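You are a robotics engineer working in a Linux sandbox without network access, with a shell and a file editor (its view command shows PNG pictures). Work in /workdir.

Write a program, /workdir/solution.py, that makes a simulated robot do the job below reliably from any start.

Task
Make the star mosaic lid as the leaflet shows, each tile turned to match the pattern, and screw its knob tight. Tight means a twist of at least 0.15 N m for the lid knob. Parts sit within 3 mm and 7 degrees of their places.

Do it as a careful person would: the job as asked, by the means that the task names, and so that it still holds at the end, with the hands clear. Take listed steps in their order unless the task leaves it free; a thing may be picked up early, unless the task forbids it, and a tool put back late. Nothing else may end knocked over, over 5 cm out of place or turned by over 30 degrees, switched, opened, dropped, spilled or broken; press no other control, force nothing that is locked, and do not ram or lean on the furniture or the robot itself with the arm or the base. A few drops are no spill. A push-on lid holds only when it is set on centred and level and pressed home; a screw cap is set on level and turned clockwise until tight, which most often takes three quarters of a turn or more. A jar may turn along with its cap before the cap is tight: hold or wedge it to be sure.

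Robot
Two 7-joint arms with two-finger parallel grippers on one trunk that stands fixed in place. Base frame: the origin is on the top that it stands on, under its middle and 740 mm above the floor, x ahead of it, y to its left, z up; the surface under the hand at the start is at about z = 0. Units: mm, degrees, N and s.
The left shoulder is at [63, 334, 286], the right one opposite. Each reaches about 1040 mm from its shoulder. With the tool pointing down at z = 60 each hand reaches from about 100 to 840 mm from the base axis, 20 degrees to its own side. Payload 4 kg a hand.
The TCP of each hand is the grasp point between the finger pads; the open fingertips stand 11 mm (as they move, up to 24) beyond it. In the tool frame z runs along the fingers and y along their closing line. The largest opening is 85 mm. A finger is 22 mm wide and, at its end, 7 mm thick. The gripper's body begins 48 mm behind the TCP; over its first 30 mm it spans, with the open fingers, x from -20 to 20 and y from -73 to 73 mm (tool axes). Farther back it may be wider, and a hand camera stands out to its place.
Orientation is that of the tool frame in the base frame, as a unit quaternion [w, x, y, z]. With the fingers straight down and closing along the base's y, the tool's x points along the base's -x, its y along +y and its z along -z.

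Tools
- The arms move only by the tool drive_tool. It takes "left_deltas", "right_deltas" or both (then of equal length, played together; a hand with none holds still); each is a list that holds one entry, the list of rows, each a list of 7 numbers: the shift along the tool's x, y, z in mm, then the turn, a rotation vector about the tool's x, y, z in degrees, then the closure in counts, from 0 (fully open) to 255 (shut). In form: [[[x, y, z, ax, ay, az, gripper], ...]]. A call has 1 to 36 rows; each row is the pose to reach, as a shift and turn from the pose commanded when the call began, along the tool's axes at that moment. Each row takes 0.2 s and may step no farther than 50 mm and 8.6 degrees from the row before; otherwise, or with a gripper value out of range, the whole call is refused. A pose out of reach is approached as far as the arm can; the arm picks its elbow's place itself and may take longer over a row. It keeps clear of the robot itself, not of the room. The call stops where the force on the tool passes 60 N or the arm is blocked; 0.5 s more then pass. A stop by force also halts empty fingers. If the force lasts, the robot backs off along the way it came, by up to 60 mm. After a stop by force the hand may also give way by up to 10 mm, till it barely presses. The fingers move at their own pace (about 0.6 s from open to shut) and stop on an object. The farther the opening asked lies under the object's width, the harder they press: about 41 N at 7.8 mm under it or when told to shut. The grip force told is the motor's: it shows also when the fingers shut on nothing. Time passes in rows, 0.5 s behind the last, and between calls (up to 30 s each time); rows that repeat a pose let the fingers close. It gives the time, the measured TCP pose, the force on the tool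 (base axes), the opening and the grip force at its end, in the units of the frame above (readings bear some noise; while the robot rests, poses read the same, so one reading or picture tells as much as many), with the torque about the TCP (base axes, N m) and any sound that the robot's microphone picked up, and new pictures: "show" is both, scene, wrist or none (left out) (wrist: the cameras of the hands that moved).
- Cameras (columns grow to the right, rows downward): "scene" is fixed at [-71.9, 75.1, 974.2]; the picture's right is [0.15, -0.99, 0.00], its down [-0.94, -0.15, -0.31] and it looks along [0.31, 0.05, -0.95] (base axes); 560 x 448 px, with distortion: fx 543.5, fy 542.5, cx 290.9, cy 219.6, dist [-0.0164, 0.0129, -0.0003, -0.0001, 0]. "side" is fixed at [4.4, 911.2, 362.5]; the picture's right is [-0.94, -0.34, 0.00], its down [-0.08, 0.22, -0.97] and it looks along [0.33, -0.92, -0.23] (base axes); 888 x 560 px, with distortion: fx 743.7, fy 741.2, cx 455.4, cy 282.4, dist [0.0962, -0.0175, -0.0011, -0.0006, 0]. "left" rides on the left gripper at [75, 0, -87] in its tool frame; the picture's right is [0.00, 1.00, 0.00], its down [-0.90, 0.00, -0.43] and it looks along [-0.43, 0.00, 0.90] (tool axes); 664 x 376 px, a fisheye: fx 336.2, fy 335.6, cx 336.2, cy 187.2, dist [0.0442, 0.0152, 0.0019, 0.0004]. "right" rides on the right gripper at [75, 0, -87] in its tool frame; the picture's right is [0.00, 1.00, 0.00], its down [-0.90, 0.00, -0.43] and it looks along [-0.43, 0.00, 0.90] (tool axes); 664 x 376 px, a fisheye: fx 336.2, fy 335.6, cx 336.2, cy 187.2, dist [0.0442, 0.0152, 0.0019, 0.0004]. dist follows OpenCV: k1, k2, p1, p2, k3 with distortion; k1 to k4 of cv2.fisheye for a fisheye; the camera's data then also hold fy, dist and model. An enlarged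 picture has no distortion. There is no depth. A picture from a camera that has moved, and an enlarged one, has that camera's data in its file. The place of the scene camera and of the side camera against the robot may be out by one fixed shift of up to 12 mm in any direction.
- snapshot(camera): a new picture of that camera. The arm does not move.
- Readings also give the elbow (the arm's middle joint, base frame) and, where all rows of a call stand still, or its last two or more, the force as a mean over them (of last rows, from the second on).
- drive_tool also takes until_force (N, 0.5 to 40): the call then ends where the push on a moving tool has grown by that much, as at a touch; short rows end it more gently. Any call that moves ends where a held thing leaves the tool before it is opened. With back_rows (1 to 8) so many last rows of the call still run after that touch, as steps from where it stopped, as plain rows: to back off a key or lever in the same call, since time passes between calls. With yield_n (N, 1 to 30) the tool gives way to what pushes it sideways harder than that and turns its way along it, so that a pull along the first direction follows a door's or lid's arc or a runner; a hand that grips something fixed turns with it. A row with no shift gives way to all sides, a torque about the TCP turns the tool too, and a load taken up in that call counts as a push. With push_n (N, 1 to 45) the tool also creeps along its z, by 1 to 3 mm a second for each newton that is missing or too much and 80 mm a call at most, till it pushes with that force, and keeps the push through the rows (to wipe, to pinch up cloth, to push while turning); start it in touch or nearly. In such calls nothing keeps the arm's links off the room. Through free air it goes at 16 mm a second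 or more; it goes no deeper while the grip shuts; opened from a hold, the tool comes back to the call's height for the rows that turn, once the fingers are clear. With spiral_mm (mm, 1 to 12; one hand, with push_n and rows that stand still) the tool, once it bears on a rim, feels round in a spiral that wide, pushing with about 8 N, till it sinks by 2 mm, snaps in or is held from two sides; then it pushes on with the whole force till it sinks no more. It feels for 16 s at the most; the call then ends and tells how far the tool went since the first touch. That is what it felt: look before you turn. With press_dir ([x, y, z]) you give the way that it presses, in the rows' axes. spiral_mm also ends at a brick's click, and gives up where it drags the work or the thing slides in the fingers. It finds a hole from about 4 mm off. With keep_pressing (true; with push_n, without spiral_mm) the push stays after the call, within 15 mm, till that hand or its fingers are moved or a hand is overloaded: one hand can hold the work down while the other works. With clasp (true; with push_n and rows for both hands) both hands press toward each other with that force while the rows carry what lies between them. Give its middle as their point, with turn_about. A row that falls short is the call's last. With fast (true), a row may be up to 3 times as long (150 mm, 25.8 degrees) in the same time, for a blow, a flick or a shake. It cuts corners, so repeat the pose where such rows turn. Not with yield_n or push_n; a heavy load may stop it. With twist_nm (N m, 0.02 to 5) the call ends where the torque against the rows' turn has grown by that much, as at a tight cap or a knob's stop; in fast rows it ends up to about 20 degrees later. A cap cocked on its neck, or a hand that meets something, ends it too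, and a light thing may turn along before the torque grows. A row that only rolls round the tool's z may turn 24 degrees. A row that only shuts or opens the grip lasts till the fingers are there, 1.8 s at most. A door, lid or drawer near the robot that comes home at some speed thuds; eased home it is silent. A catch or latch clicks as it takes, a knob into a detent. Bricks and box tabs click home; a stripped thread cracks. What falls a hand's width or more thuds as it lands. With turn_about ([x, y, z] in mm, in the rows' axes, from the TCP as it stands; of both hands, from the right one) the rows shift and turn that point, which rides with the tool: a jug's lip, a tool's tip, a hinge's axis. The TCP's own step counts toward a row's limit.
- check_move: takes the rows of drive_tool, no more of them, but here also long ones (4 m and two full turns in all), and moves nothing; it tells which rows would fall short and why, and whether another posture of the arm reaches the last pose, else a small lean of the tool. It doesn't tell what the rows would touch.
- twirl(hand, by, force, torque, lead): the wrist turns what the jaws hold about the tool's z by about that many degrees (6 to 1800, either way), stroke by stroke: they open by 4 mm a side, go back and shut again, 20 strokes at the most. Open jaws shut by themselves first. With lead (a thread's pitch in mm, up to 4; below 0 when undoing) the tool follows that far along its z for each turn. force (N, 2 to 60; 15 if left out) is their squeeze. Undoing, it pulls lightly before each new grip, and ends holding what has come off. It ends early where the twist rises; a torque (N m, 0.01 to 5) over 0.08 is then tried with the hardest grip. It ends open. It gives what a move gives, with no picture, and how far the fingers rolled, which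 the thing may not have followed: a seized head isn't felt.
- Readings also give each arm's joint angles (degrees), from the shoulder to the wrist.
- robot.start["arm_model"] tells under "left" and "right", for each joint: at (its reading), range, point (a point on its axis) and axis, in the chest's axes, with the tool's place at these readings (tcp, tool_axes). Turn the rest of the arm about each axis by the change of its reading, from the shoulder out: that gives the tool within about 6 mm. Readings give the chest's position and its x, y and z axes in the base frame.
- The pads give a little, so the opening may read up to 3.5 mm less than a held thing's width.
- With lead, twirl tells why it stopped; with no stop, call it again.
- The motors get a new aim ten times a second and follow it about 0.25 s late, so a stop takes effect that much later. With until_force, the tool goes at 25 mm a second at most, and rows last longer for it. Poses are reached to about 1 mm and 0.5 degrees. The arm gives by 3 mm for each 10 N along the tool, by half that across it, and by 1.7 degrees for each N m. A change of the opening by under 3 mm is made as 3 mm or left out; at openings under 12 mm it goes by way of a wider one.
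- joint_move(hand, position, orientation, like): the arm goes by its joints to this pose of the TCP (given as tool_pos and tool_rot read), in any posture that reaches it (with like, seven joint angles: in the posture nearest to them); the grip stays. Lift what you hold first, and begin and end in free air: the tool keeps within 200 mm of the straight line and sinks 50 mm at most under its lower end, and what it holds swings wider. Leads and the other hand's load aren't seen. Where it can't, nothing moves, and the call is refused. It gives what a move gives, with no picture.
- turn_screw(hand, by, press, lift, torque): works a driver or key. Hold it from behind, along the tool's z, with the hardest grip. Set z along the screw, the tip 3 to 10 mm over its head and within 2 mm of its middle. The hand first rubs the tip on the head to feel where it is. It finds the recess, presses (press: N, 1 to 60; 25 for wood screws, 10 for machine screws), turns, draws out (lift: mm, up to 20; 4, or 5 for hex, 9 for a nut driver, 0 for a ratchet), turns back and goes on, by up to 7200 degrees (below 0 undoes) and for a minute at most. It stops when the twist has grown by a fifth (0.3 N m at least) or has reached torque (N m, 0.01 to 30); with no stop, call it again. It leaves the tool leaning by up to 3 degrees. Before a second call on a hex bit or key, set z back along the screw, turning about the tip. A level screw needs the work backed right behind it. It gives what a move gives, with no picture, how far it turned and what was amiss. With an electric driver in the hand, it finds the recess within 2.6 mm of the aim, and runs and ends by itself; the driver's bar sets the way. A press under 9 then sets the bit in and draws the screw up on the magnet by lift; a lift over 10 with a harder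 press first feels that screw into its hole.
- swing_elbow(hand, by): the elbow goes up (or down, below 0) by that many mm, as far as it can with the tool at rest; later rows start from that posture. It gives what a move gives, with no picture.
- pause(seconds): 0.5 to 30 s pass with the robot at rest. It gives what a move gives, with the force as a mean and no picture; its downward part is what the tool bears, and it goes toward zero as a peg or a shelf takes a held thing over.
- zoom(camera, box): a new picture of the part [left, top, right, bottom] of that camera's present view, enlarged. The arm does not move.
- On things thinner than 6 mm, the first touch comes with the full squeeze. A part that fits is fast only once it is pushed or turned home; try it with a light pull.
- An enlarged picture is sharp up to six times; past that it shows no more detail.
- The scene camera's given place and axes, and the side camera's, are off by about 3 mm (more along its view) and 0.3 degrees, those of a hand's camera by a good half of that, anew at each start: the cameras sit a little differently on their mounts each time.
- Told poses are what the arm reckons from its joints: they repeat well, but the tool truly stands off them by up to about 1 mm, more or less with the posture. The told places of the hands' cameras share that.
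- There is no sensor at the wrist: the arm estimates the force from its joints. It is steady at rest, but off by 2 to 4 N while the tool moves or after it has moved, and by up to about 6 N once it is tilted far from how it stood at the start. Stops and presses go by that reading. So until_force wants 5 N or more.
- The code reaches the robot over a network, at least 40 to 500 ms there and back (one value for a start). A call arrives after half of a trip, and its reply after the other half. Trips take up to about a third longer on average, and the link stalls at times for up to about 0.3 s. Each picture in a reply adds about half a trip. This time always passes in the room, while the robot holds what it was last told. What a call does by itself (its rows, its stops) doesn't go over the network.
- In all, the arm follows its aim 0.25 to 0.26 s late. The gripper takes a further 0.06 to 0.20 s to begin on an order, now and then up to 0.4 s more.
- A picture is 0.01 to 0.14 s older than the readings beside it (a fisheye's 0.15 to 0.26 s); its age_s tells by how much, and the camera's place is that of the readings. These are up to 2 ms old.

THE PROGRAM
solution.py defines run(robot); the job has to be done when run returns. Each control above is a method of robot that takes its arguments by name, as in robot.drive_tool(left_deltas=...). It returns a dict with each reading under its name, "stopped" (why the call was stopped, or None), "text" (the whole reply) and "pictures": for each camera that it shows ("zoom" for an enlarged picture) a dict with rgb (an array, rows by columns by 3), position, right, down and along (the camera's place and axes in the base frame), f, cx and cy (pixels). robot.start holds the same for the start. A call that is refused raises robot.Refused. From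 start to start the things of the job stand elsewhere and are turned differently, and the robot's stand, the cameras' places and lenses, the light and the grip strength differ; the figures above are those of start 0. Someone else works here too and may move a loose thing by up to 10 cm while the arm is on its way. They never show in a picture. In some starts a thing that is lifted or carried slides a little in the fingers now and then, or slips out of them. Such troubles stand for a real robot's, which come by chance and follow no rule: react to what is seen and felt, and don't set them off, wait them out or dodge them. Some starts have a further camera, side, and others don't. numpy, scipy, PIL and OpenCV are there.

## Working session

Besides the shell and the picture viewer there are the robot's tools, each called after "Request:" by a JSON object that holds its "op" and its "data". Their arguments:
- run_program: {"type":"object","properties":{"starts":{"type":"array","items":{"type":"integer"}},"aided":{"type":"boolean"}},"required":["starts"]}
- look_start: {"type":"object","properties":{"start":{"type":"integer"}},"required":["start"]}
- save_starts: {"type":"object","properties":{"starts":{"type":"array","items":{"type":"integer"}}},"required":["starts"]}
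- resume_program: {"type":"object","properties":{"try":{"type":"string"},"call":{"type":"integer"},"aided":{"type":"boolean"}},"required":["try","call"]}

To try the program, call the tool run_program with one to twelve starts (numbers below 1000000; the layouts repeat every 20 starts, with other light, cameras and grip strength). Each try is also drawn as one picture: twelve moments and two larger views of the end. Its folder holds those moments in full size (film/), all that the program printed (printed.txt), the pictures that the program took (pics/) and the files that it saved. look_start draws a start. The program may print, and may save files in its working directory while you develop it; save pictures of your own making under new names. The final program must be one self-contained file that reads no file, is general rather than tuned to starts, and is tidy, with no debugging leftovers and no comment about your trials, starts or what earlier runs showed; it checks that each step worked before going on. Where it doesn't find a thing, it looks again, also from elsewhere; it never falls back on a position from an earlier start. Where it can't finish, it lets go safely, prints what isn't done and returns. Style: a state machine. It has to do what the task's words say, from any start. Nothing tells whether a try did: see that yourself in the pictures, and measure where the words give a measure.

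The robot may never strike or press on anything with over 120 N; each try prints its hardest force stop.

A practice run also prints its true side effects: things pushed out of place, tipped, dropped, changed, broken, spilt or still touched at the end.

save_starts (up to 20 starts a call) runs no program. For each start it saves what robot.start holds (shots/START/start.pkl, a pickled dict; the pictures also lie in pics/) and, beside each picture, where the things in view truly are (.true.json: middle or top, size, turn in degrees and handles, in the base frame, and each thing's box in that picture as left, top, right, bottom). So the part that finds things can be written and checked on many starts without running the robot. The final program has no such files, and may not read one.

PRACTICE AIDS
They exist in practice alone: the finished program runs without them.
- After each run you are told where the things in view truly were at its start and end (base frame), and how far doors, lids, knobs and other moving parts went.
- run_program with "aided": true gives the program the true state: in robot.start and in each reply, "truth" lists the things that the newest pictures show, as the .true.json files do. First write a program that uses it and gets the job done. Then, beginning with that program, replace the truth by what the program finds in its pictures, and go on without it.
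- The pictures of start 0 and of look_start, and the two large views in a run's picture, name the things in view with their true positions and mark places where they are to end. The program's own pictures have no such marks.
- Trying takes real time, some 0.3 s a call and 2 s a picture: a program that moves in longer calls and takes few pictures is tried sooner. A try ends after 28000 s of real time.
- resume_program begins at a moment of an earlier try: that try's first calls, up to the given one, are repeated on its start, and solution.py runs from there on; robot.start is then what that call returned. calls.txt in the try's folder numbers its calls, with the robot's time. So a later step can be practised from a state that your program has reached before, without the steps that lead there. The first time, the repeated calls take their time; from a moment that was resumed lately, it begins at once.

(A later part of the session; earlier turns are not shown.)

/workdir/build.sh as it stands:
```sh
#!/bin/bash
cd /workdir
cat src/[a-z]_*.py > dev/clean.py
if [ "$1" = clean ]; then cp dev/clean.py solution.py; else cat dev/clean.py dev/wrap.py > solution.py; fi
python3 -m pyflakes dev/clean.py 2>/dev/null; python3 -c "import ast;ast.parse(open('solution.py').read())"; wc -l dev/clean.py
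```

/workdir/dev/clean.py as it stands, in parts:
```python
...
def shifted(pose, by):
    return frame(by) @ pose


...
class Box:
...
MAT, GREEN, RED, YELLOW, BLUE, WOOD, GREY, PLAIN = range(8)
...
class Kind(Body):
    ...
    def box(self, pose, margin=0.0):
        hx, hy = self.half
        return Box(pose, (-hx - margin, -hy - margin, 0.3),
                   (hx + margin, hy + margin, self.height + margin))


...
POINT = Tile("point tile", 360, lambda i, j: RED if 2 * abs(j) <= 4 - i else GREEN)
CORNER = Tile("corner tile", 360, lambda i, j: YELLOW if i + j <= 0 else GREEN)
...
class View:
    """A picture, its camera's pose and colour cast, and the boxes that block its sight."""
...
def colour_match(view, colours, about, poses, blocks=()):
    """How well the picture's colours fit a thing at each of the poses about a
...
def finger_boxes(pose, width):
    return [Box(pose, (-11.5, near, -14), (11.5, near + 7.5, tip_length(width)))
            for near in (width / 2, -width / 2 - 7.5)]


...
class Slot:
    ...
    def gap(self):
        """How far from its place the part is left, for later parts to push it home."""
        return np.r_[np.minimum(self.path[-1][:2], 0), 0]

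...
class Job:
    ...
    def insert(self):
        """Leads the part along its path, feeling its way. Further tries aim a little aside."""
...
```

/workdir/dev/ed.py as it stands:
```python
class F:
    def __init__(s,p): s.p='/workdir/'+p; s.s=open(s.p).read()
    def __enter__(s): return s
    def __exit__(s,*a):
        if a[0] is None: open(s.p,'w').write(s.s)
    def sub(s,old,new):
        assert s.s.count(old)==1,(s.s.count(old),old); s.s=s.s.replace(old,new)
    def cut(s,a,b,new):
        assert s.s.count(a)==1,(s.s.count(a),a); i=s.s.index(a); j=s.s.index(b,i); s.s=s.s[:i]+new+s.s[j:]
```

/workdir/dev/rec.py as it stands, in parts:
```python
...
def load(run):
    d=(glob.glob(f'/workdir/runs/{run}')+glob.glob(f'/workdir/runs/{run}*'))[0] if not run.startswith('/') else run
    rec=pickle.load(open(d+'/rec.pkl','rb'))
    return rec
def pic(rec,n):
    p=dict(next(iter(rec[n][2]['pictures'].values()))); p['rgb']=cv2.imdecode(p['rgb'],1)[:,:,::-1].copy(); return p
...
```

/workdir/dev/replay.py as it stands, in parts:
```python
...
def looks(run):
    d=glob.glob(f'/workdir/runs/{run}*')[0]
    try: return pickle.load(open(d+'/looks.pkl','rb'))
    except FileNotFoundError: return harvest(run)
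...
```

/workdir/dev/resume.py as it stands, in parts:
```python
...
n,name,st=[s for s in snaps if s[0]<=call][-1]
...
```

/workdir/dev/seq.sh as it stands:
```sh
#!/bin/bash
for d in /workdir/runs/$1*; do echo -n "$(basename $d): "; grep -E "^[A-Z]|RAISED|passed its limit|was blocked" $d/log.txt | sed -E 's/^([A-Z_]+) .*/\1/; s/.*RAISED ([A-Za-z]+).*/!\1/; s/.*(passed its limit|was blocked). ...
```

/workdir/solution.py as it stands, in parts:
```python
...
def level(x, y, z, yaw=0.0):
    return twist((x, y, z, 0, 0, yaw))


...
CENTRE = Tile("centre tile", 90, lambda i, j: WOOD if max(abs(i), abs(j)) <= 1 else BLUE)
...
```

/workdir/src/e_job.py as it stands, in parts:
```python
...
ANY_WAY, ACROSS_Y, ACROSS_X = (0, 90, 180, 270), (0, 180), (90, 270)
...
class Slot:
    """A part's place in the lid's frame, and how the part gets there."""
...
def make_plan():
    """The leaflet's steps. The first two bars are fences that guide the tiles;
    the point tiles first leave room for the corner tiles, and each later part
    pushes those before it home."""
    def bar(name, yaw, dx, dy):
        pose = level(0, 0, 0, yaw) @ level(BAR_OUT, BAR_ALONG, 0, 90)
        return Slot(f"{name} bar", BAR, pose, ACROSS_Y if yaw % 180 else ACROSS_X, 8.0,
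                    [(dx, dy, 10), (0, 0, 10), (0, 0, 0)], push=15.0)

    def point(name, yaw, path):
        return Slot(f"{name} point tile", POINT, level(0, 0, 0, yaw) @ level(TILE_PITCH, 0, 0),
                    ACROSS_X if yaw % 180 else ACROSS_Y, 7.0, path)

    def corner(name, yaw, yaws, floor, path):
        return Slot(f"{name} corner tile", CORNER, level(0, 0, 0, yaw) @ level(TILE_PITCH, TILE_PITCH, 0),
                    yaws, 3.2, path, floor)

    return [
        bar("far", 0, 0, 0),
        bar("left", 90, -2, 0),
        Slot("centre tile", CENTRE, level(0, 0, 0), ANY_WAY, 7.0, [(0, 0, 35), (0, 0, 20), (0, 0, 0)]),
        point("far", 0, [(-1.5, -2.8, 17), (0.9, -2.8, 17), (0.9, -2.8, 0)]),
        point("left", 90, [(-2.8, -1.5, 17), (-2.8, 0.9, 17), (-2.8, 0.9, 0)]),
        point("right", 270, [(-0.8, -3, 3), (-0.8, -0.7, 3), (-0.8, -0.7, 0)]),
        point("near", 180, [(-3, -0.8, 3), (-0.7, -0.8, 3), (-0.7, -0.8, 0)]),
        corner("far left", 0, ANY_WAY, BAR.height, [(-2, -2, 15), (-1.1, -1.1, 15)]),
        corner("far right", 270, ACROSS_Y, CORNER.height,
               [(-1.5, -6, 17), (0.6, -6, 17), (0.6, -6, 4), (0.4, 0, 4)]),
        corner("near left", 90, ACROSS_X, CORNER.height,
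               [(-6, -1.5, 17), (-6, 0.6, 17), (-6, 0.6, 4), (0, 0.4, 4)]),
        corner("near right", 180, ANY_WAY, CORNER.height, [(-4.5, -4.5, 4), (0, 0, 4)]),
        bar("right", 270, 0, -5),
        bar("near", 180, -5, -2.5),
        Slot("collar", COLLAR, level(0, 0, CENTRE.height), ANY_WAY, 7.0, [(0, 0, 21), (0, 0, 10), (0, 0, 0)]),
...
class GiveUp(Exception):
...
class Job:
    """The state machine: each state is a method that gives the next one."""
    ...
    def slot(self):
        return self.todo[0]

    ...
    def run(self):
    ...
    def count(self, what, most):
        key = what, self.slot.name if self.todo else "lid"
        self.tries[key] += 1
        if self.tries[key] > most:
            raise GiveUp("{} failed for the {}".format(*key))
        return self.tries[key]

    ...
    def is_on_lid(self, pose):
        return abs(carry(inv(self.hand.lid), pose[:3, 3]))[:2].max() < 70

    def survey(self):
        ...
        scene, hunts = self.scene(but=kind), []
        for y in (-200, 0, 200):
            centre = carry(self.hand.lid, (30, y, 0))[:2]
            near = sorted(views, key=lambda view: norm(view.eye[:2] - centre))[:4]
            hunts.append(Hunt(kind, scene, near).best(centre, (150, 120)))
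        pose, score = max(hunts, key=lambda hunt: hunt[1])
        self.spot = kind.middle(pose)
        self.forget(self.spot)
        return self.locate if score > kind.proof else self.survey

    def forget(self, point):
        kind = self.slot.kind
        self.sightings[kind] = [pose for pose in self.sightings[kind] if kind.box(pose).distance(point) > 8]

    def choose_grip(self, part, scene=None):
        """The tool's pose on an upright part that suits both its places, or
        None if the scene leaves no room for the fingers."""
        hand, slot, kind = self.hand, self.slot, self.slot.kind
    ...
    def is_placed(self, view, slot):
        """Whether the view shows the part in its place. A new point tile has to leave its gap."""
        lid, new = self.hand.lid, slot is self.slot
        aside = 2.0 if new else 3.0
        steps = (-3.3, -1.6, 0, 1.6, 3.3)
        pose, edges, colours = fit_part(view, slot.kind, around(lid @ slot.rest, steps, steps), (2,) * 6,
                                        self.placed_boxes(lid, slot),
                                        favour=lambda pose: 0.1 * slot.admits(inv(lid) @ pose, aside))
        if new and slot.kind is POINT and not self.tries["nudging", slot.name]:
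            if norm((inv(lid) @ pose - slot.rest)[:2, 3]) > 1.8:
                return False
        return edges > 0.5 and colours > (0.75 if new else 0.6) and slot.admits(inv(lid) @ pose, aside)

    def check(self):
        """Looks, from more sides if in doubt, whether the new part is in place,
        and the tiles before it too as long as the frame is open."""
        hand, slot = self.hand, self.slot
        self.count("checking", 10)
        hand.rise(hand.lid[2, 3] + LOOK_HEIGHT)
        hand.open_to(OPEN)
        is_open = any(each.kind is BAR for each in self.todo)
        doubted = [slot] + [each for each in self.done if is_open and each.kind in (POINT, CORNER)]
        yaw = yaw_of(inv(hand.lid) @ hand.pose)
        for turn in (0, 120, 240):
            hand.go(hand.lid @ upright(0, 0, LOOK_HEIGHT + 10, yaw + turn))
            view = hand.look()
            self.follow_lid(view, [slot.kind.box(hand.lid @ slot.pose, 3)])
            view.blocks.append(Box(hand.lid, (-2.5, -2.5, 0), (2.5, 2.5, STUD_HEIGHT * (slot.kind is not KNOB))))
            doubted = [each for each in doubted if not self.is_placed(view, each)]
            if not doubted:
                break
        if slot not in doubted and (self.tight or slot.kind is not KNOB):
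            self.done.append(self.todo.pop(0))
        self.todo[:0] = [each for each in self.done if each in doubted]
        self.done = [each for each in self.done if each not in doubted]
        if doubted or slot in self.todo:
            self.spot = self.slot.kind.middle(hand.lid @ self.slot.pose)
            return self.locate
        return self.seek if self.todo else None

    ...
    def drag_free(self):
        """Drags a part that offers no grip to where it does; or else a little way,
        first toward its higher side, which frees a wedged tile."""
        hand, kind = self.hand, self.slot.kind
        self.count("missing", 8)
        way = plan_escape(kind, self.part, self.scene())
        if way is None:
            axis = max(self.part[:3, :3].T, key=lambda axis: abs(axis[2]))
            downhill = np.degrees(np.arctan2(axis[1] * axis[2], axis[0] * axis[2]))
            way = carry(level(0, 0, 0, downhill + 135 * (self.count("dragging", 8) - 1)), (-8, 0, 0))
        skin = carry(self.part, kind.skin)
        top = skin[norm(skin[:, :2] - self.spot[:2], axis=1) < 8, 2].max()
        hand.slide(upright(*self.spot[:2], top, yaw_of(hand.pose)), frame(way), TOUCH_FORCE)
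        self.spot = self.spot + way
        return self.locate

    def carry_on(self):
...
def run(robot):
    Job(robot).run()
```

```bash
cd /workdir; cat dev/rec.py; python3 dev/rec.py 019_start33 420 306 315 320 325 357 362
```

```text
import pickle,cv2,numpy as np,sys,glob
def load(run):
    d=(glob.glob(f'/workdir/runs/{run}')+glob.glob(f'/workdir/runs/{run}*'))[0] if not run.startswith('/') else run
    rec=pickle.load(open(d+'/rec.pkl','rb'))
    return rec
def pic(rec,n):
    p=dict(next(iter(rec[n][2]['pictures'].values()))); p['rgb']=cv2.imdecode(p['rgb'],1)[:,:,::-1].copy(); return p
if __name__=='__main__':
    sys.path.insert(0,'/workdir/dev'); from mont import mont
    rec=load(sys.argv[1]); size=int(sys.argv[2]); ns=[int(a) for a in sys.argv[3:]]
    ims=[]
    for n in ns:
        im=(255*(pic(rec,n)['rgb'][:,:,::-1]/255.)**0.7).astype(np.uint8).copy(); cv2.putText(im,str(n),(5,28),0,1,(255,255,255),2); ims.append(im)
    mont(ims,'/workdir/pics/m.png',min(len(ns),max(1,1400//size)),size)
```

View /workdir/pics/m.png

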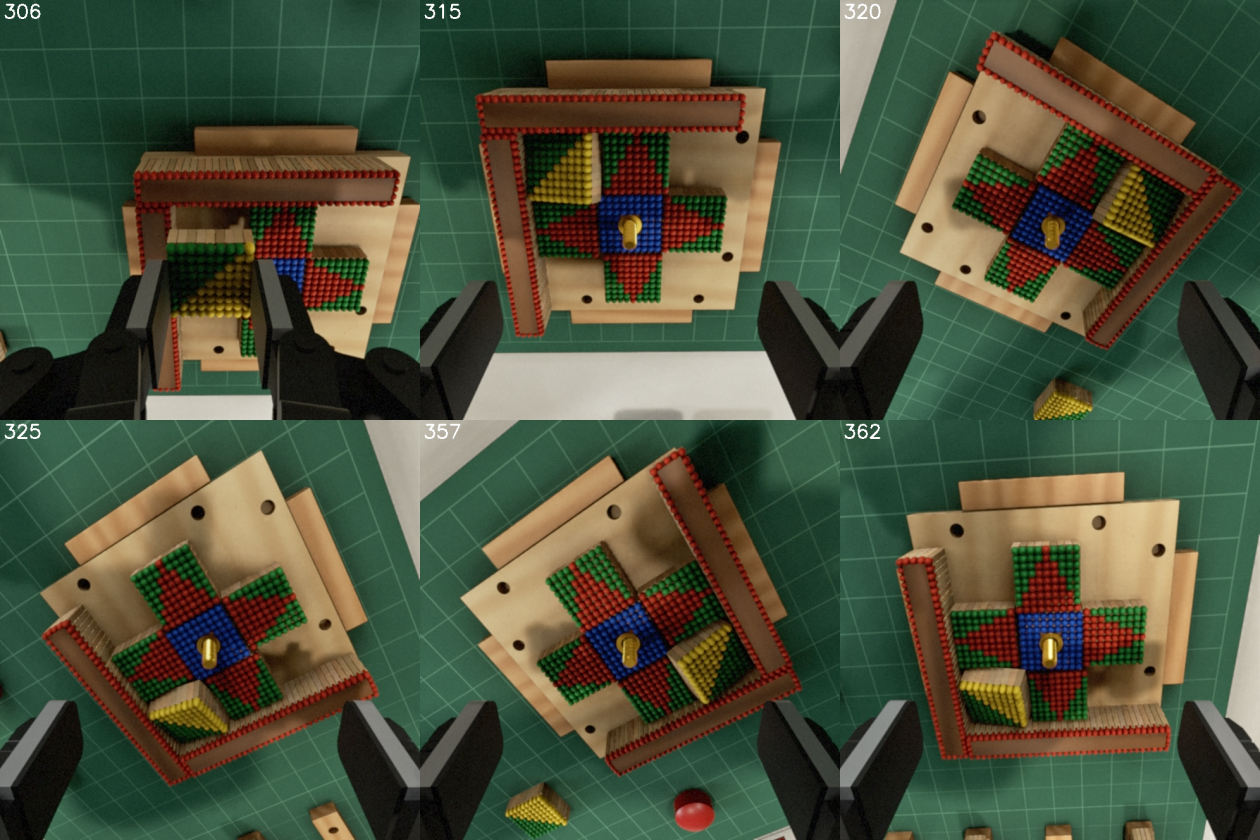

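```bash
cd /workdir; cat dev/resume.py; python3 - <<'E'
import glob,re,collections,numpy as np,json
st=collections.defaultdict(list)
for d in sorted(glob.glob('runs/01[89]*')):
    state=''
    for l in open(d+'/log.txt'):
        if l[0].isupper(): state=l.split()[0]; first=True; name=l.strip()
        m=re.match(r'  fit (.*) n=25 lid:\[(.*)\] vs guess:\[(.*)\] e=(.*) c=(.*)',l)
        if m and state=='CHECK':
            g=np.array(m[3].split(),float)
            st[m[1]].append((float(m[4]),float(m[5]),g[2],d[5:],first)); first=False
for k,v in st.items():
    e=np.array([x[0] for x in v]); print(k,len(v),np.percentile(e,[0,2,5,10,50]).round(2), sorted([(x[0],x[1],x[2],x[3],x[4]) for x in v])[:14 if 'corner' in k else 5])
print(open(glob.glob('shots/*/pics/*left.true.json')[0]).read()[:500])
E
```

```text
"""usage: resume.py RUN CALL -- finds the last state boundary at or before CALL and appends the job's state to solution.py"""
import sys,glob,pickle,base64,zlib,subprocess
sys.path.insert(0,'/workdir/dev')
from rec import load
run,call=sys.argv[1],int(sys.argv[2]); d=glob.glob(f'/workdir/runs/{run}*')[0]
try: snaps=pickle.load(open(d+'/snaps.pkl','rb'))
except FileNotFoundError:
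    from replay import *
    m=module(d+'/solution.py'); rb=Fake(load(d)); job=m.Job(rb); m._job[0]=job; snaps=[]
    def hook(name):
        f=getattr(m.Job,name)
        def g(s,*a,**k):
            snaps.append((rb.n,name,dict(hands={h.side:dict(lid=h.lid,mount=h.mount,cast=h.cast,closure=h.closure,holds=h.holds) for h in (s.left,s.right)},side=s.hand.side,k=len(s.done),
              sightings={q.name:list(v) for q,v in s.sightings.items()},attrs=dict(part=s.part,hold=s.hold))))
            if rb.n>call: raise Done('ok')
            return f(s,*a,**k)
        setattr(m.Job,name,g)
    for n in 'survey seek grasp bring insert release check screw'.split(): hook(n)
    try: job.run()
    except Done as e: pass
n,name,st=[s for s in snaps if s[0]<=call][-1]
if len(sys.argv)>3: name=sys.argv[3]
import numpy as np
if len(sys.argv)>4: exec(sys.argv[4])
subprocess.run('/workdir/build.sh')
open('/workdir/solution.py','a').write(f"\n_RESUME = _pk.loads(__import__('base64').b64decode({base64.b64encode(pickle.dumps((n,name,st)))!r}))\n")
print('resume at call',n,name,st['k'])
frame bar 78 [0.68 0.72 0.76 0.81 0.92] [(0.68, 0.99, np.float64(-0.52), '018_start14', True), (0.7, 1.0, np.float64(-0.6), '019_start39', True), (0.73, 0.99, np.float64(-1.39), '018_start18', True), (0.73, 1.0, np.float64(-0.07), '019_start39', True), (0.77, 1.0, np.float64(-0.74), '018_start18', True)]
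centre tile 20 [0.73 0.74 0.75 0.76 0.83] [(0.73, 0.97, np.float64(-0.81), '018_start11', True), (0.75, 0.97, np.float64(-0.19), '019_start33', True), (0.76, 0.99, np.float64(-0.98), '019_start20', True), (0.79, 0.99, np.float64(-0.45), '019_start24', True), (0.81, 0.97, np.float64(-0.33), '018_start9', True)]
point tile 673 [0.64 0.69 0.71 0.75 0.83] [(0.64, 0.97, np.float64(-0.5), '018_start18', False), (0.64, 0.99, np.float64(2.78), '019_start39', False), (0.65, 0.99, np.float64(0.05), '018_start18', False), (0.66, 0.99, np.float64(-1.55), '019_start39', False), (0.66, 1.0, np.float64(-1.12), '018_start17', False)]
corner tile 351 [0.35 0.49 0.7  0.74 0.85] [(0.35, 0.6, np.float64(1.97), '019_start33', False), (0.36, 0.56, np.float64(1.17), '019_start33', False), (0.41, 0.63, np.float64(1.75), '018_start8', False), (0.43, 0.68, np.float64(-1.62), '019_start33', False), (0.46, 0.74, np.float64(2.03), '019_start33', True), (0.47, 0.81, np.float64(0.81), '018_start8', True), (0.49, 0.49, np.float64(-0.04), '018_start8', False), (0.49, 0.76, np.float64(1.54), '019_start33', True), (0.49, 0.84, np.float64(2.15), '019_start33', False), (0.57, 0.85, np.float64(-1.41), '018_start18', False), (0.65, 1.0, np.float64(0.92), '019_start39', False), (0.67, 0.99, np.float64(-0.32), '019_start22', False), (0.68, 0.84, np.float64(-0.89), '018_start11', False), (0.68, 0.85, np.float64(-0.59), '019_start39', False)]
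collar 19 [0.61 0.61 0.61 0.62 0.8 ] [(0.61, 0.98, np.float64(0.4), '018_start1', True), (0.61, 0.99, np.float64(0.2), '018_start11', True), (0.62, 0.99, np.float64(0.62), '018_start9', True), (0.7, 0.99, np.float64(0.17), '019_start25', True), (0.72, 1.0, np.float64(-1.55), '019_start20', True)]
knob 19 [0.78 0.81 0.86 0.88 0.96] [(0.78, 0.97, np.float64(0.92), '019_start20', True), (0.87, 0.99, np.float64(0.27), '018_start14', True), (0.88, 1.0, np.float64(0.28), '018_start18', True), (0.91, 0.98, np.float64(-0.05), '019_start23', True), (0.93, 1.0, np.float64(0.47), '018_start11', True)]
{"time_s": 0.0, "things": [{"name": "frame bar", "centre": [217.0, 230.0, 44.0], "size": [105.0, 14.0, 32.0], "yaw": -90.0, "tilt": 0, "foot_top_z": [28.0, 60.0], "box": [380, -133, 508, -91]}, {"name": "frame bar", "centre": [275.0, 230.0, 44.0], "size": [105.0, 14.0, 32.0], "yaw": -90.0, "tilt": 0, "foot_top_z": [28.0, 60.0], "box": [381, -71, 504, -36]}, {"name": "frame bar", "centre": [333.0, 230.0, 44.0], "size": [105.0, 14.0, 32.0], "yaw": -90.0, "tilt": 0, "foot_top_z": [28.0, 60.0], "box
```

```bash
cd /workdir; PYTHONPATH=dev python3 - <<'E'
from ed import F
with F('src/e_job.py') as f:
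    f.sub("yaws, 3.2, path, floor)","yaws, 4.5, path, floor)")
    f.sub("""        Slot("centre tile", CENTRE, level(0, 0, 0), ANY_WAY, 7.0, [(0, 0, 35), (0, 0, 20), (0, 0, 0)]),
""","""        Slot("centre tile", CENTRE, level(0, 0, 0), ANY_WAY, 7.0,
             [(0, 0, 35), (0, 0, 20), (0, 0, 3), (-0.9, -0.9, 3), (-0.9, -0.9, 0)]),
""")
    f.sub("[(-0.8, -3, 3), (-0.8, -0.7, 3), (-0.8, -0.7, 0)]","[(-0.8, -3.5, 3), (-0.8, -1.4, 3), (-0.8, -1.4, 0)]")
    f.sub("[(-3, -0.8, 3), (-0.7, -0.8, 3), (-0.7, -0.8, 0)]","[(-3.5, -0.8, 3), (-1.4, -0.8, 3), (-1.4, -0.8, 0)]")
    f.sub("[(-2, -2, 15), (-1.1, -1.1, 15)]","[(-2, -2, 15), (-0.7, -0.7, 15)]")
    f.sub("""    the point tiles first leave room for the corner tiles, and each later part
    pushes those before it home.""","""    the inner tiles first leave room for the corner tiles, and each later part
    pushes those before it home.""")
    f.sub("return edges > 0.5 and colours > (0.75","return edges > 0.57 and colours > (0.75")
    f.sub("""            return self.locate
        return self.seek if self.todo else None
""","""            return self.locate
        return self.go_on()

    def go_on(self):
        \"\"\"The state for the next part, which may have been laid before.\"\"\"
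        if self.todo:
            return self.check if self.tries["checking", self.slot.name] else self.seek
        return None
""")
    f.sub("""            self.done.append(self.todo.pop(0))
            return self.seek if self.todo else None
""","""            self.done.append(self.todo.pop(0))
            return self.go_on()
""")
    f.sub('self.count("checking", 10)','self.count("checking", 18)')
    f.sub("""        self.spot = self.spot + way
        return self.locate
""","""        self.spot = self.spot + way
        return self.check if self.is_on_lid(self.part) else self.locate
""")
E
cat > dev/exp.py <<'E'
"""usage: exp.py RUN CALL 'code' -- resume with extra module-level code"""
import sys,subprocess
subprocess.run(['python3','/workdir/dev/resume.py',*sys.argv[1:3]])
open('/workdir/solution.py','a').write('''
def _path(name, path):
    global make_plan
    old = make_plan
    def make_plan():
        plan = old()
        for s in plan:
            if s.name.startswith(name): s.path = path
        return plan
def _stop_at(name):
    old = Job.seek
    def seek(self):
        if self.slot.name.startswith(name): raise GiveUp('experiment over')
        return old(self)
    Job.seek = seek
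'''+sys.argv[3]+'\n')
E
grep -n "^GRASP far left" -A2 runs/019_start33/log.txt | cut -c1-60; python3 dev/exp.py 019_start33 298 "_path('far left',[(-2,-2,15),(-2,-2,15)]); _stop_at('far right')"
```

```text
389:GRASP far left corner tile
390-  #298 t=698.1 r n=1 d=[-1.0, -0.3, 19.9, 0.1, -0.2, -0.
391-  #299 t=701.4 r n=12 d=[0.6, -0.2, 33.0, 0.0, 0.0, -0.0
1583 dev/clean.py
resume at call 297 grasp 7
```

Request:
{"op": "resume_program", "data": {"try": "019_start33", "call": 297}}

```text
start 33: the program ran to its end; ended at 1710 s after 423 calls; force stops 0; side effects: none; picture: runs/020_start33/film.png
truly, at the start (base frame, mm): frame bar middle [217.0, 230.0, 44.0], turned -90.0 degrees; frame bar middle [275.0, 230.0, 44.0], turned -90.0 degrees; frame bar middle [333.0, 230.0, 44.0], turned -90.0 degrees; frame bar middle [391.0, 230.0, 44.0], turned -90.0 degrees; centre tile middle [282.0, -168.0, 34.0], turned -90.0 degrees; point tile middle [212.0, -100.0, 34.0], turned 0.0 degrees; point tile middle [212.0, -236.0, 34.0], turned -90.0 degrees; point tile middle [282.0, -236.0, 34.0], turned -180.0 degrees; point tile middle [352.0, -168.0, 34.0], turned -90.0 degrees; corner tile middle [212.0, -168.0, 34.0], turned 90.0 degrees; corner tile middle [282.0, -100.0, 34.0], turned 0.0 degrees; corner tile middle [352.0, -100.0, 34.0], turned -90.0 degrees; corner tile middle [352.0, -236.0, 34.0], turned 0.0 degrees; wooden collar middle [407.0, 60.0, 32.0], turned -90.0 degrees; lid knob middle [407.0, -10.0, 36.0], turned -90.0 degrees; mosaic lid leaflet middle [584.0, 93.0, 133.0], turned -91.0 degrees
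truly, at the end (base frame, mm): frame bar middle [217.0, 230.0, 44.0], turned -90.0 degrees; frame bar middle [325.0, 32.0, 47.0], turned -90.0 degrees; frame bar middle [333.0, 230.0, 44.0], turned -90.0 degrees; frame bar middle [265.0, 78.0, 47.0], turned 0.0 degrees; centre tile middle [271.0, 24.0, 46.0], turned -87.0 degrees; point tile middle [271.0, -7.0, 46.0], turned -179.0 degrees; point tile middle [240.0, 23.0, 46.0], turned 91.0 degrees; point tile middle [267.0, 55.0, 46.0], turned -1.0 degrees; point tile middle [303.0, 17.0, 46.0], turned -89.0 degrees; corner tile middle [212.0, -168.0, 34.0], turned 90.0 degrees; corner tile middle [300.0, 47.0, 46.0], turned 2.0 degrees; corner tile middle [352.0, -100.0, 34.0], turned -90.0 degrees; corner tile middle [352.0, -236.0, 34.0], turned 0.0 degrees; wooden collar middle [407.0, 60.0, 32.0], turned -90.0 degrees; lid knob middle [407.0, -10.0, 36.0], turned -90.0 degrees; white tray middle [177.0, -785.0, 15.0], turned -90.0 degrees
Giving up: missing failed for the far left corner tile
Not done: far left corner tile, far right corner tile, near left corner tile, near right corner tile, right bar, near bar, collar, knob
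calls 720 real 640 {}
```

```bash
cd /workdir; W=900 dev/seq.sh 020; cat > dev/rl.sh <<'E'
#!/bin/bash
grep -E "hunt|^[A-Z]|push_n|until_force|fit (corner|point|centre).*n=25" /workdir/runs/$1*/log.txt | sed -E 's/ t=[0-9.]+//; s/ j=\[[^]]*\]//; s/stopped in row.*/touch/; s/vs guess:\[[^]]*\]//; s/, 255.0//; s/ +/ /g; s/ \([0-9.]+s\)//' | awk -v all=$ALL '/^CHECK/{n=0} /fit/{n++; if(n>1 && !all) next} {print}' | cut -c1-150 | head -${2:-60}
E
chmod +x dev/rl.sh; dev/rl.sh 020 70
```

```text
020_start33: GRASP BRING INSERT CHECK LOCATE NUDGE CHECK LOCATE RESCUE DRAG_FREE CHECK LOCATE RESCUE DRAG_FREE CHECK LOCATE RESCUE DRAG_FREE CHECK LOCATE RESCUE DRAG_FREE CHECK LOCATE RESCUE DRAG_FREE CHECK LOCATE RESCUE DRAG_FREE CHECK LOCATE RESCUE DRAG_FREE CHECK LOCATE RESCUE DRAG_FREE CHECK LOCATE RESCUE DRAG_FREE !GiveUp FINISH 

GRASP far left corner tile
 #299 r n=12 d=[0.1, -0.1, 35.3, -0.0, 0.0, -0.0, 117.0] {'until_force': 9.0} -> p=[282.4, -98.9, 59.5] F=[0.6, -1.6, 1.3] w=46.1
BRING far left corner tile
INSERT far left corner tile
 #306 r n=12 d=[-0.3, 0.5, 23.8, 0.0, 0.0, 0.0] {'until_force': 9.0} -> p=[301.4, 53.9, 87.2] F=[0.1, -0.7, -0.3] w=30.0
CHECK far left corner tile
 fit corner tile n=25 lid:[31.01 28.07 0.71 -2.48 3. -0.47] e=0.42 c=0.74
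LOCATE far left corner tile
 hunt corner tile about [303. 56.] mid=[300.34 53.49 53.14] x=[ 0.97 -0.06 -0.23] up=[0.23 0.49 0.84] score=1.15
NUDGE far left corner tile
 #348 r n=15 d=[0.1, 0.0, 28.1, -0.0, -0.0, 0.0] {'until_force': 6.0} -> p=[300.9, 54.1, 86.6] F=[0.2, -0.5, 2.5] w=0.0 STOP touch
 #349 r n=5 d=[-0.3, 1.2, -0.0, 0.0, 0.0, 4.0] {'push_n': 9.0} -> p=[301.7, 55.7, 85.1] F=[0.1, -1.2, 7.9] w=0.0
CHECK far left corner tile
 fit corner tile n=25 lid:[31.69 29.85 0.09 -1.71 1.32 -2.02] e=0.49 c=0.73
LOCATE far left corner tile
 hunt corner tile about [303. 57.] mid=[299.99 52.95 53.66] x=[ 0.97 -0.09 -0.22] up=[0.24 0.44 0.87] score=1.14
RESCUE far left corner tile
DRAG_FREE far left corner tile
 #390 r n=12 d=[-0.1, -0.1, 23.0, -0.0, -0.0, 0.0] {'until_force': 6.0} -> p=[299.8, 53.6, 86.5] F=[-0.3, -0.9, 1.1] w=0.0 STOP touch
 #391 r n=9 d=[4.7, 6.5, 0.1, -0.0, -0.0, 0.0] {'push_n': 9.0} -> p=[299.0, 51.0, 86.4] F=[3.5, 4.6, 8.1] w=0.0
CHECK far left corner tile
 fit corner tile n=25 lid:[28.86 28.29 -0.11 0.02 -2.59 -1.71] e=0.44 c=0.79
LOCATE far left corner tile
 hunt corner tile about [303. 56.] mid=[299.93 47.24 54.73] x=[ 0.81 -0.11 -0.58] up=[0.59 0.19 0.78] score=1.21
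RESCUE far left corner tile
DRAG_FREE far left corner tile
 #432 r n=12 d=[-0.1, 0.1, 23.0, -0.0, -0.0, 0.0] {'until_force': 6.0} -> p=[300.4, 47.0, 87.7] F=[0.3, -0.3, 4.4] w=0.0
CHECK far left corner tile
 fit corner tile n=25 lid:[30.44 26.58 -0.42 0.18 -0.16 1.68] e=0.37 c=0.73
LOCATE far left corner tile
 hunt corner tile about [303. 56.] mid=[299.06 51.14 52.62] x=[ 0.77 0.08 -0.64] up=[ 0.64 -0.13 0.76] score=1.06
RESCUE far left corner tile
DRAG_FREE far left corner tile
 #474 r n=12 d=[0.0, -0.0, 23.0, -0.0, -0.0, 0.0] {'until_force': 6.0} -> p=[299.2, 51.5, 89.6] F=[1.6, -0.8, 1.5] w=0.0 STOP touch
 #475 r n=9 d=[3.1, -7.4, -0.0, 0.0, -0.0, -0.0] {'push_n': 9.0} -> p=[303.8, 44.9, 77.0] F=[0.3, -1.9, 5.9] w=0.0
CHECK far left corner tile
 fit corner tile n=25 lid:[25.22 25.79 -0.76 0.56 0.97 2.35] e=0.78 c=0.98
LOCATE far left corner tile
 hunt corner tile about [303. 56.] mid=[299.24 46.03 52.07] x=[ 1. -0.02 -0.1 ] up=[0.09 0.49 0.87] score=1.34
RESCUE far left corner tile
DRAG_FREE far left corner tile
 #516 r n=12 d=[-0.0, 0.0, 23.6, -0.0, 0.0, 0.0] {'until_force': 6.0} -> p=[299.6, 45.7, 81.1] F=[0.0, -0.2, 1.1] w=0.0
CHECK far left corner tile
 fit corner tile n=25 lid:[24.67 25.29 0.05 0.13 0.26 2.02] e=0.76 c=0.90
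LOCATE far left corner tile
 hunt corner tile about [303. 56.] mid=[299.36 45.55 52.14] x=[ 1. 0.02 -0.03] up=[0.02 0.52 0.86] score=1.33
RESCUE far left corner tile
DRAG_FREE far left corner tile
 #557 r n=12 d=[-0.0, 0.0, 23.1, 0.0, 0.0, 0.0] {'until_force': 6.0} -> p=[299.7, 45.6, 81.4] F=[0.7, 0.3, 0.4] w=0.0
CHECK far left corner tile
 fit corner tile n=25 lid:[24.99 25.62 -0.42 0.46 0.51 2.38] e=0.63 c=0.94
LOCATE far left corner tile
 hunt corner tile about [302. 56.] mid=[299.22 46.29 51.61] x=[ 0.99 0.02 -0.11] up=[0.09 0.46 0.88] score=1.23
RESCUE far left corner tile
DRAG_FREE far left corner tile
 #598 r n=13 d=[0.2, 0.0, 24.6, 0.0, 0.0, -0.0] {'until_force': 6.0} -> p=[299.1, 46.2, 79.8] F=[0.1, -0.4, 0.3] w=0.0
CHECK far left corner tile
 fit corner tile n=25 lid:[26.56 25.56 -0.88 1.14 0.43 2.22] e=0.71 c=0.87
LOCATE far left corner tile
 hunt corner tile about [303. 56.] mid=[299.59 46.54 52.84] x=[ 1. 0.02 -0.08] up=[0.06 0.41 0.91] score=1.19
RESCUE far left corner tile
DRAG_FREE far left corner tile
 #639 r n=13 d=[0.1, -0.1, 24.1, -0.0, -0.0, -0.0] {'until_force': 6.0} -> p=[299.1, 47.1, 79.5] F=[0.8, -0.5, 0.7] w=0.0
CHECK far left corner tile
 fit corner tile n=25 lid:[24.79 24.95 -0.49 -0.95 1.06 1.94] e=0.79 c=0.88
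LOCATE far left corner tile
 hunt corner tile about [302. 56.] mid=[298.85 45.77 51.77] x=[ 1. -0.02 -0.06] up=[0.06 0.49 0.87] score=1.34
RESCUE far left corner tile
DRAG_FREE far left corner tile
 #681 r n=13 d=[0.0, 0.1, 24.0, -0.0, 0.0, 0.0] {'until_force': 6.0} -> p=[299.4, 46.2, 80.4] F=[0.2, -0.6, 0.4] w=0.0
```

```bash
cd /workdir; cat dev/c1.py | head -50; cat > dev/c3.py <<'E'
import sys,glob,pickle,numpy as np
sys.path.insert(0,'/workdir/dev')
from rec import load,pic
from clean import *
from multiprocessing import Pool
np.set_printoptions(precision=2,suppress=True,linewidth=200)
plan=make_plan()
def one(d):
    rec=load(d); looks=pickle.load(open(d+'/looks.pkl','rb')); snaps=pickle.load(open(d+'/snaps.pkl','rb')); out=[]
    for i,L in enumerate(looks):
        if L['state']!='CHECK': continue
        st=[s for s in snaps if s[0]<L['n']][-1][2]
        if 'near bar' in st['done']: continue
        slots=[s for s in plan if s.name in st['done']+st['todo'][:1]]
        lid=L['lid']
        nxt=[s for s in snaps if s[0]>=L['n']]
        if nxt and nxt[0][0]==L['n']: lid=nxt[0][2]['hands'][L['side']]['lid']
        half=L['width']/2
        view=View(pic(rec,L['n']),L['cam'],L['cast'],[*finger_boxes(L['pose'],L['width']),Box(lid,(-2.5,-2.5,0),(2.5,2.5,33))])
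        for s in slots:
            if s.kind not in (POINT,CORNER): continue
            own=s.kind.colours[~np.isin(s.kind.colours[:,3],(PLAIN,MAT))]
            span=np.arange(-10,10.1,1)
            offs=np.array([(x,y,0) for x in span for y in span])
            poses=[lid@shifted(s.pose,o) for o in offs]
            boxes=[t.kind.box(lid@t.pose) for t in slots if t is not s and t.name in st['done']]
            m=colour_match(view,own,lid@s.pose,poses,boxes)
            dist=norm(offs-np.clip(offs,s.gap,0),axis=1)
            top=m>=m.max()-0.02
            out.append((d.split('/')[-1],L['n'],s.name,s.name==st['todo'][0],m.max(),m[dist<=1].max(),m[dist<=2].max(),offs[top].mean(0)[:2],offs[top].std(0)[:2],s.gap[:2]))
    return out
if __name__=='__main__':
    ds=sum((sorted(glob.glob(f'/workdir/runs/{a}*')) for a in sys.argv[1:]),[])
    with Pool(8) as p: res=sum(p.map(one,ds),[])
    pickle.dump(res,open('/workdir/dev/c3.pkl','wb'))
E
nproc; time python3 dev/c3.py 018 019 020; python3 - <<'E'
import pickle,numpy as np
np.set_printoptions(precision=1,suppress=True,linewidth=200)
r=pickle.load(open('/workdir/dev/c3.pkl','rb'))
good=[x for x in r if not (('start33' in x[0] and x[1]>310) or (x[0]=='018_start8' and 480<x[1]<590))]
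for kind in ('point','corner'):
    g=[x for x in good if kind in x[2]]
    print(kind,len(g),'max',np.percentile([x[4] for x in g],[0,1,5,50]).round(2).tolist(),'loss1',np.percentile([x[4]-x[5] for x in g],[50,95,99,100]).round(2).tolist(),'loss2',np.percentile([x[4]-x[6] for x in g],[50,95,99,100]).round(2).tolist())
    for x in sorted(g,key=lambda x:x[5]-x[4])[:4]: print('  ',x[:4],*np.round(x[4:7],2).tolist(),x[7],x[8])
for x in r:
    if x[0].startswith('020') and x[2].split()[0] in('far','left') and 350<x[1]<500: print(x[1],x[2],*np.round(x[4:7],2).tolist(),x[7],x[8])
E
```

```text
import sys,time,pickle,glob; sys.path.insert(0,'dev')
from rec import load,pic
import clean as m, numpy as np
from numpy.linalg import inv,norm
np.set_printoptions(precision=1,suppress=True,linewidth=200)
plan=m.make_plan(); out=[]
for d in sorted(glob.glob('runs/016*')):
    run=d[5:]; rec=load(run); L=pickle.load(open(d+'/looks.pkl','rb')); seen=set()
    for l in L:
        if l['state']!='CHECK' or l['k'] in seen or l['k']>14: continue
        seen.add(l['k']); k=l['k']; lid=l['lid']
        h=m.Hand.__new__(m.Hand); h.pose=l['pose']; h.width=l['width']
        v=m.View(pic(rec,l['n']),l['cam'],l['cast'],h.blocks())
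        job=m.Job.__new__(m.Job); job.done=plan[:k]; job.hand=h; h.lid=lid
        job.follow_lid(v,[plan[k].kind.box(lid@plan[k].pose,3)]); lid=h.lid
        v.blocks.append(m.Box(lid,(-2.5,-2.5,0),(2.5,2.5,33*(k!=14))))
        for i,slot in enumerate(plan[:k+1]):
            if i<k and (slot.kind not in(m.POINT,m.CORNER) or k not in (6,9,12)): continue
            place=lid@slot.pose; st=(-3.3,-1.6,0,1.6,3.3); G=m.around(place,st,st)
            blocks=[s.kind.box(lid@s.pose) for s in plan[:k+1] if s is not slot]
            sp=np.array((2,)*6,float); sp[5]=2 if slot.kind.symmetry else .01
            t=time.time(); poses,e=zip(*m.fit_outline(v,slot.kind.outline,G,sp,blocks=blocks))
            own=slot.kind.colours[~np.isin(slot.kind.colours[:,3],(m.PLAIN,m.MAT))]
            c=m.colour_match(v,own,place,poses,blocks)
            out.append(dict(run=run,n=l['n'],k=k,i=i,poses=[inv(lid)@p for p in poses],e=np.array(e),c=c,t=time.time()-t))
pickle.dump(out,open('dev/c1.pkl','wb'))
2
point 662 max [0.75, 0.83, 0.92, 0.99] loss1 [0.0, 0.0, 0.04, 0.36] loss2 [0.0, 0.0, 0.0, 0.31]
   ('018_start8', 266, 'far point tile', True) 1.0 0.64 0.69 [0.5 5.5] [0.5 0.5]
   ('018_start8', 271, 'far point tile', True) 0.99 0.64 0.7 [0.5 5. ] [0.5 0. ]
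   ('018_start8', 276, 'far point tile', True) 0.99 0.66 0.69 [0.3 5.3] [0.5 0.5]
   ('019_start26', 283, 'far point tile', False) 0.81 0.69 0.81 [ 1. -4.] [0. 0.]
corner 344 max [0.7, 0.73, 0.82, 0.99] loss1 [0.0, 0.01, 0.08, 0.14] loss2 [0.0, 0.0, 0.0, 0.09]
   ('019_start25', 275, 'far left corner tile', True) 0.98 0.84 0.91 [-3. -1.] [0. 0.]
   ('019_start26', 313, 'far left corner tile', False) 0.93 0.81 0.93 [-2.  0.] [0. 0.]
   ('019_start25', 301, 'far left corner tile', False) 0.91 0.79 0.81 [-3. -1.] [0. 0.]
   ('019_start35', 310, 'far left corner tile', True) 0.99 0.91 0.97 [-2.3 -1.3] [0.5 0.5]
355 far point tile 0.99 0.73 0.99 [ 0. -4.] [0. 0.]
355 left point tile 0.99 0.99 0.99 [-3.  0.] [0. 0.]
355 far left corner tile 0.82 0.74 0.78 [ 3. -1.] [0. 0.]
360 far point tile 1.0 1.0 1.0 [-0.3 -3.3] [0.5 0.5]
360 left point tile 0.98 0.96 0.98 [-3.7  0.7] [0.5 0.5]
360 far left corner tile 0.77 0.68 0.68 [0. 5.] [0.  0.8]
365 far point tile 0.93 0.72 0.93 [-1. -4.] [0. 0.]
365 left point tile 0.91 0.91 0.91 [-3.  0.] [0. 0.]
365 far left corner tile 0.89 0.8 0.86 [-3. -1.] [0. 0.]
397 far point tile 0.99 0.49 0.58 [-1.  -8.5] [0.  0.5]
397 left point tile 0.99 0.69 0.74 [-5. -1.] [0. 0.]
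397 far left corner tile 0.81 0.77 0.77 [ 0. -5.] [0. 0.]
402 far point tile 0.82 0.45 0.5 [-1.  -8.5] [0.  0.5]
402 left point tile 0.96 0.7 0.91 [-5. -1.] [0. 0.]
402 far left corner tile 0.86 0.57 0.66 [ 0.5 -9.5] [0.5 0.5]
407 far point tile 0.95 0.51 0.66 [ 0. -8.] [0. 0.]
407 left point tile 0.99 0.79 0.99 [-4.5 -0.5] [0.5 0.5]
407 far left corner tile 0.59 0.53 0.54 [ 7.3 -8. ] [1.7 0. ]
438 far point tile 0.81 0.44 0.45 [-1. -8.] [0. 0.]
438 left point tile 0.98 0.76 0.98 [-4.7 -0.7] [0.5 0.5]
438 far left corner tile 0.78 0.62 0.65 [ 2.2 -8.8] [1.5 1.6]
443 far point tile 0.98 0.52 0.68 [ 0. -8.] [0. 0.]
443 left point tile 1.0 0.92 1.0 [-4.  0.] [0. 0.]
443 far left corner tile 0.59 0.49 0.53 [ 8.  -6.2] [1.4 2.1]
448 far point tile 0.98 0.49 0.66 [-1. -8.] [0. 0.]
448 left point tile 0.97 0.72 0.91 [-5.  0.] [0. 0.]
448 far left corner tile 0.86 0.78 0.84 [-0.8 -4.2] [0.8 0.8]
481 far point tile 1.0 0.49 0.69 [ 0.5 -8. ] [0.5 0. ]
481 left point tile 1.0 0.85 1.0 [-4.7 -0.3] [0.5 0.5]
481 far left corner tile 1.0 0.65 0.72 [-2.  -7.5] [0.  0.5]
486 far point tile 1.0 0.48 0.67 [-0.5 -8. ] [0.5 0. ]
486 left point tile 0.99 0.71 0.95 [-5.  0.] [0. 0.]
486 far left corner tile 1.0 0.69 0.71 [-2.5 -8.5] [0.5 0.5]
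491 far point tile 0.97 0.47 0.62 [ 0.5 -8. ] [0.5 0. ]
491 left point tile 0.97 0.71 0.97 [-4. -1.] [0. 0.]
491 far left corner tile 0.99 0.64 0.69 [-2. -8.] [0. 0.]
real	0m12.769s
user	0m20.974s
sys	0m2.396s
```

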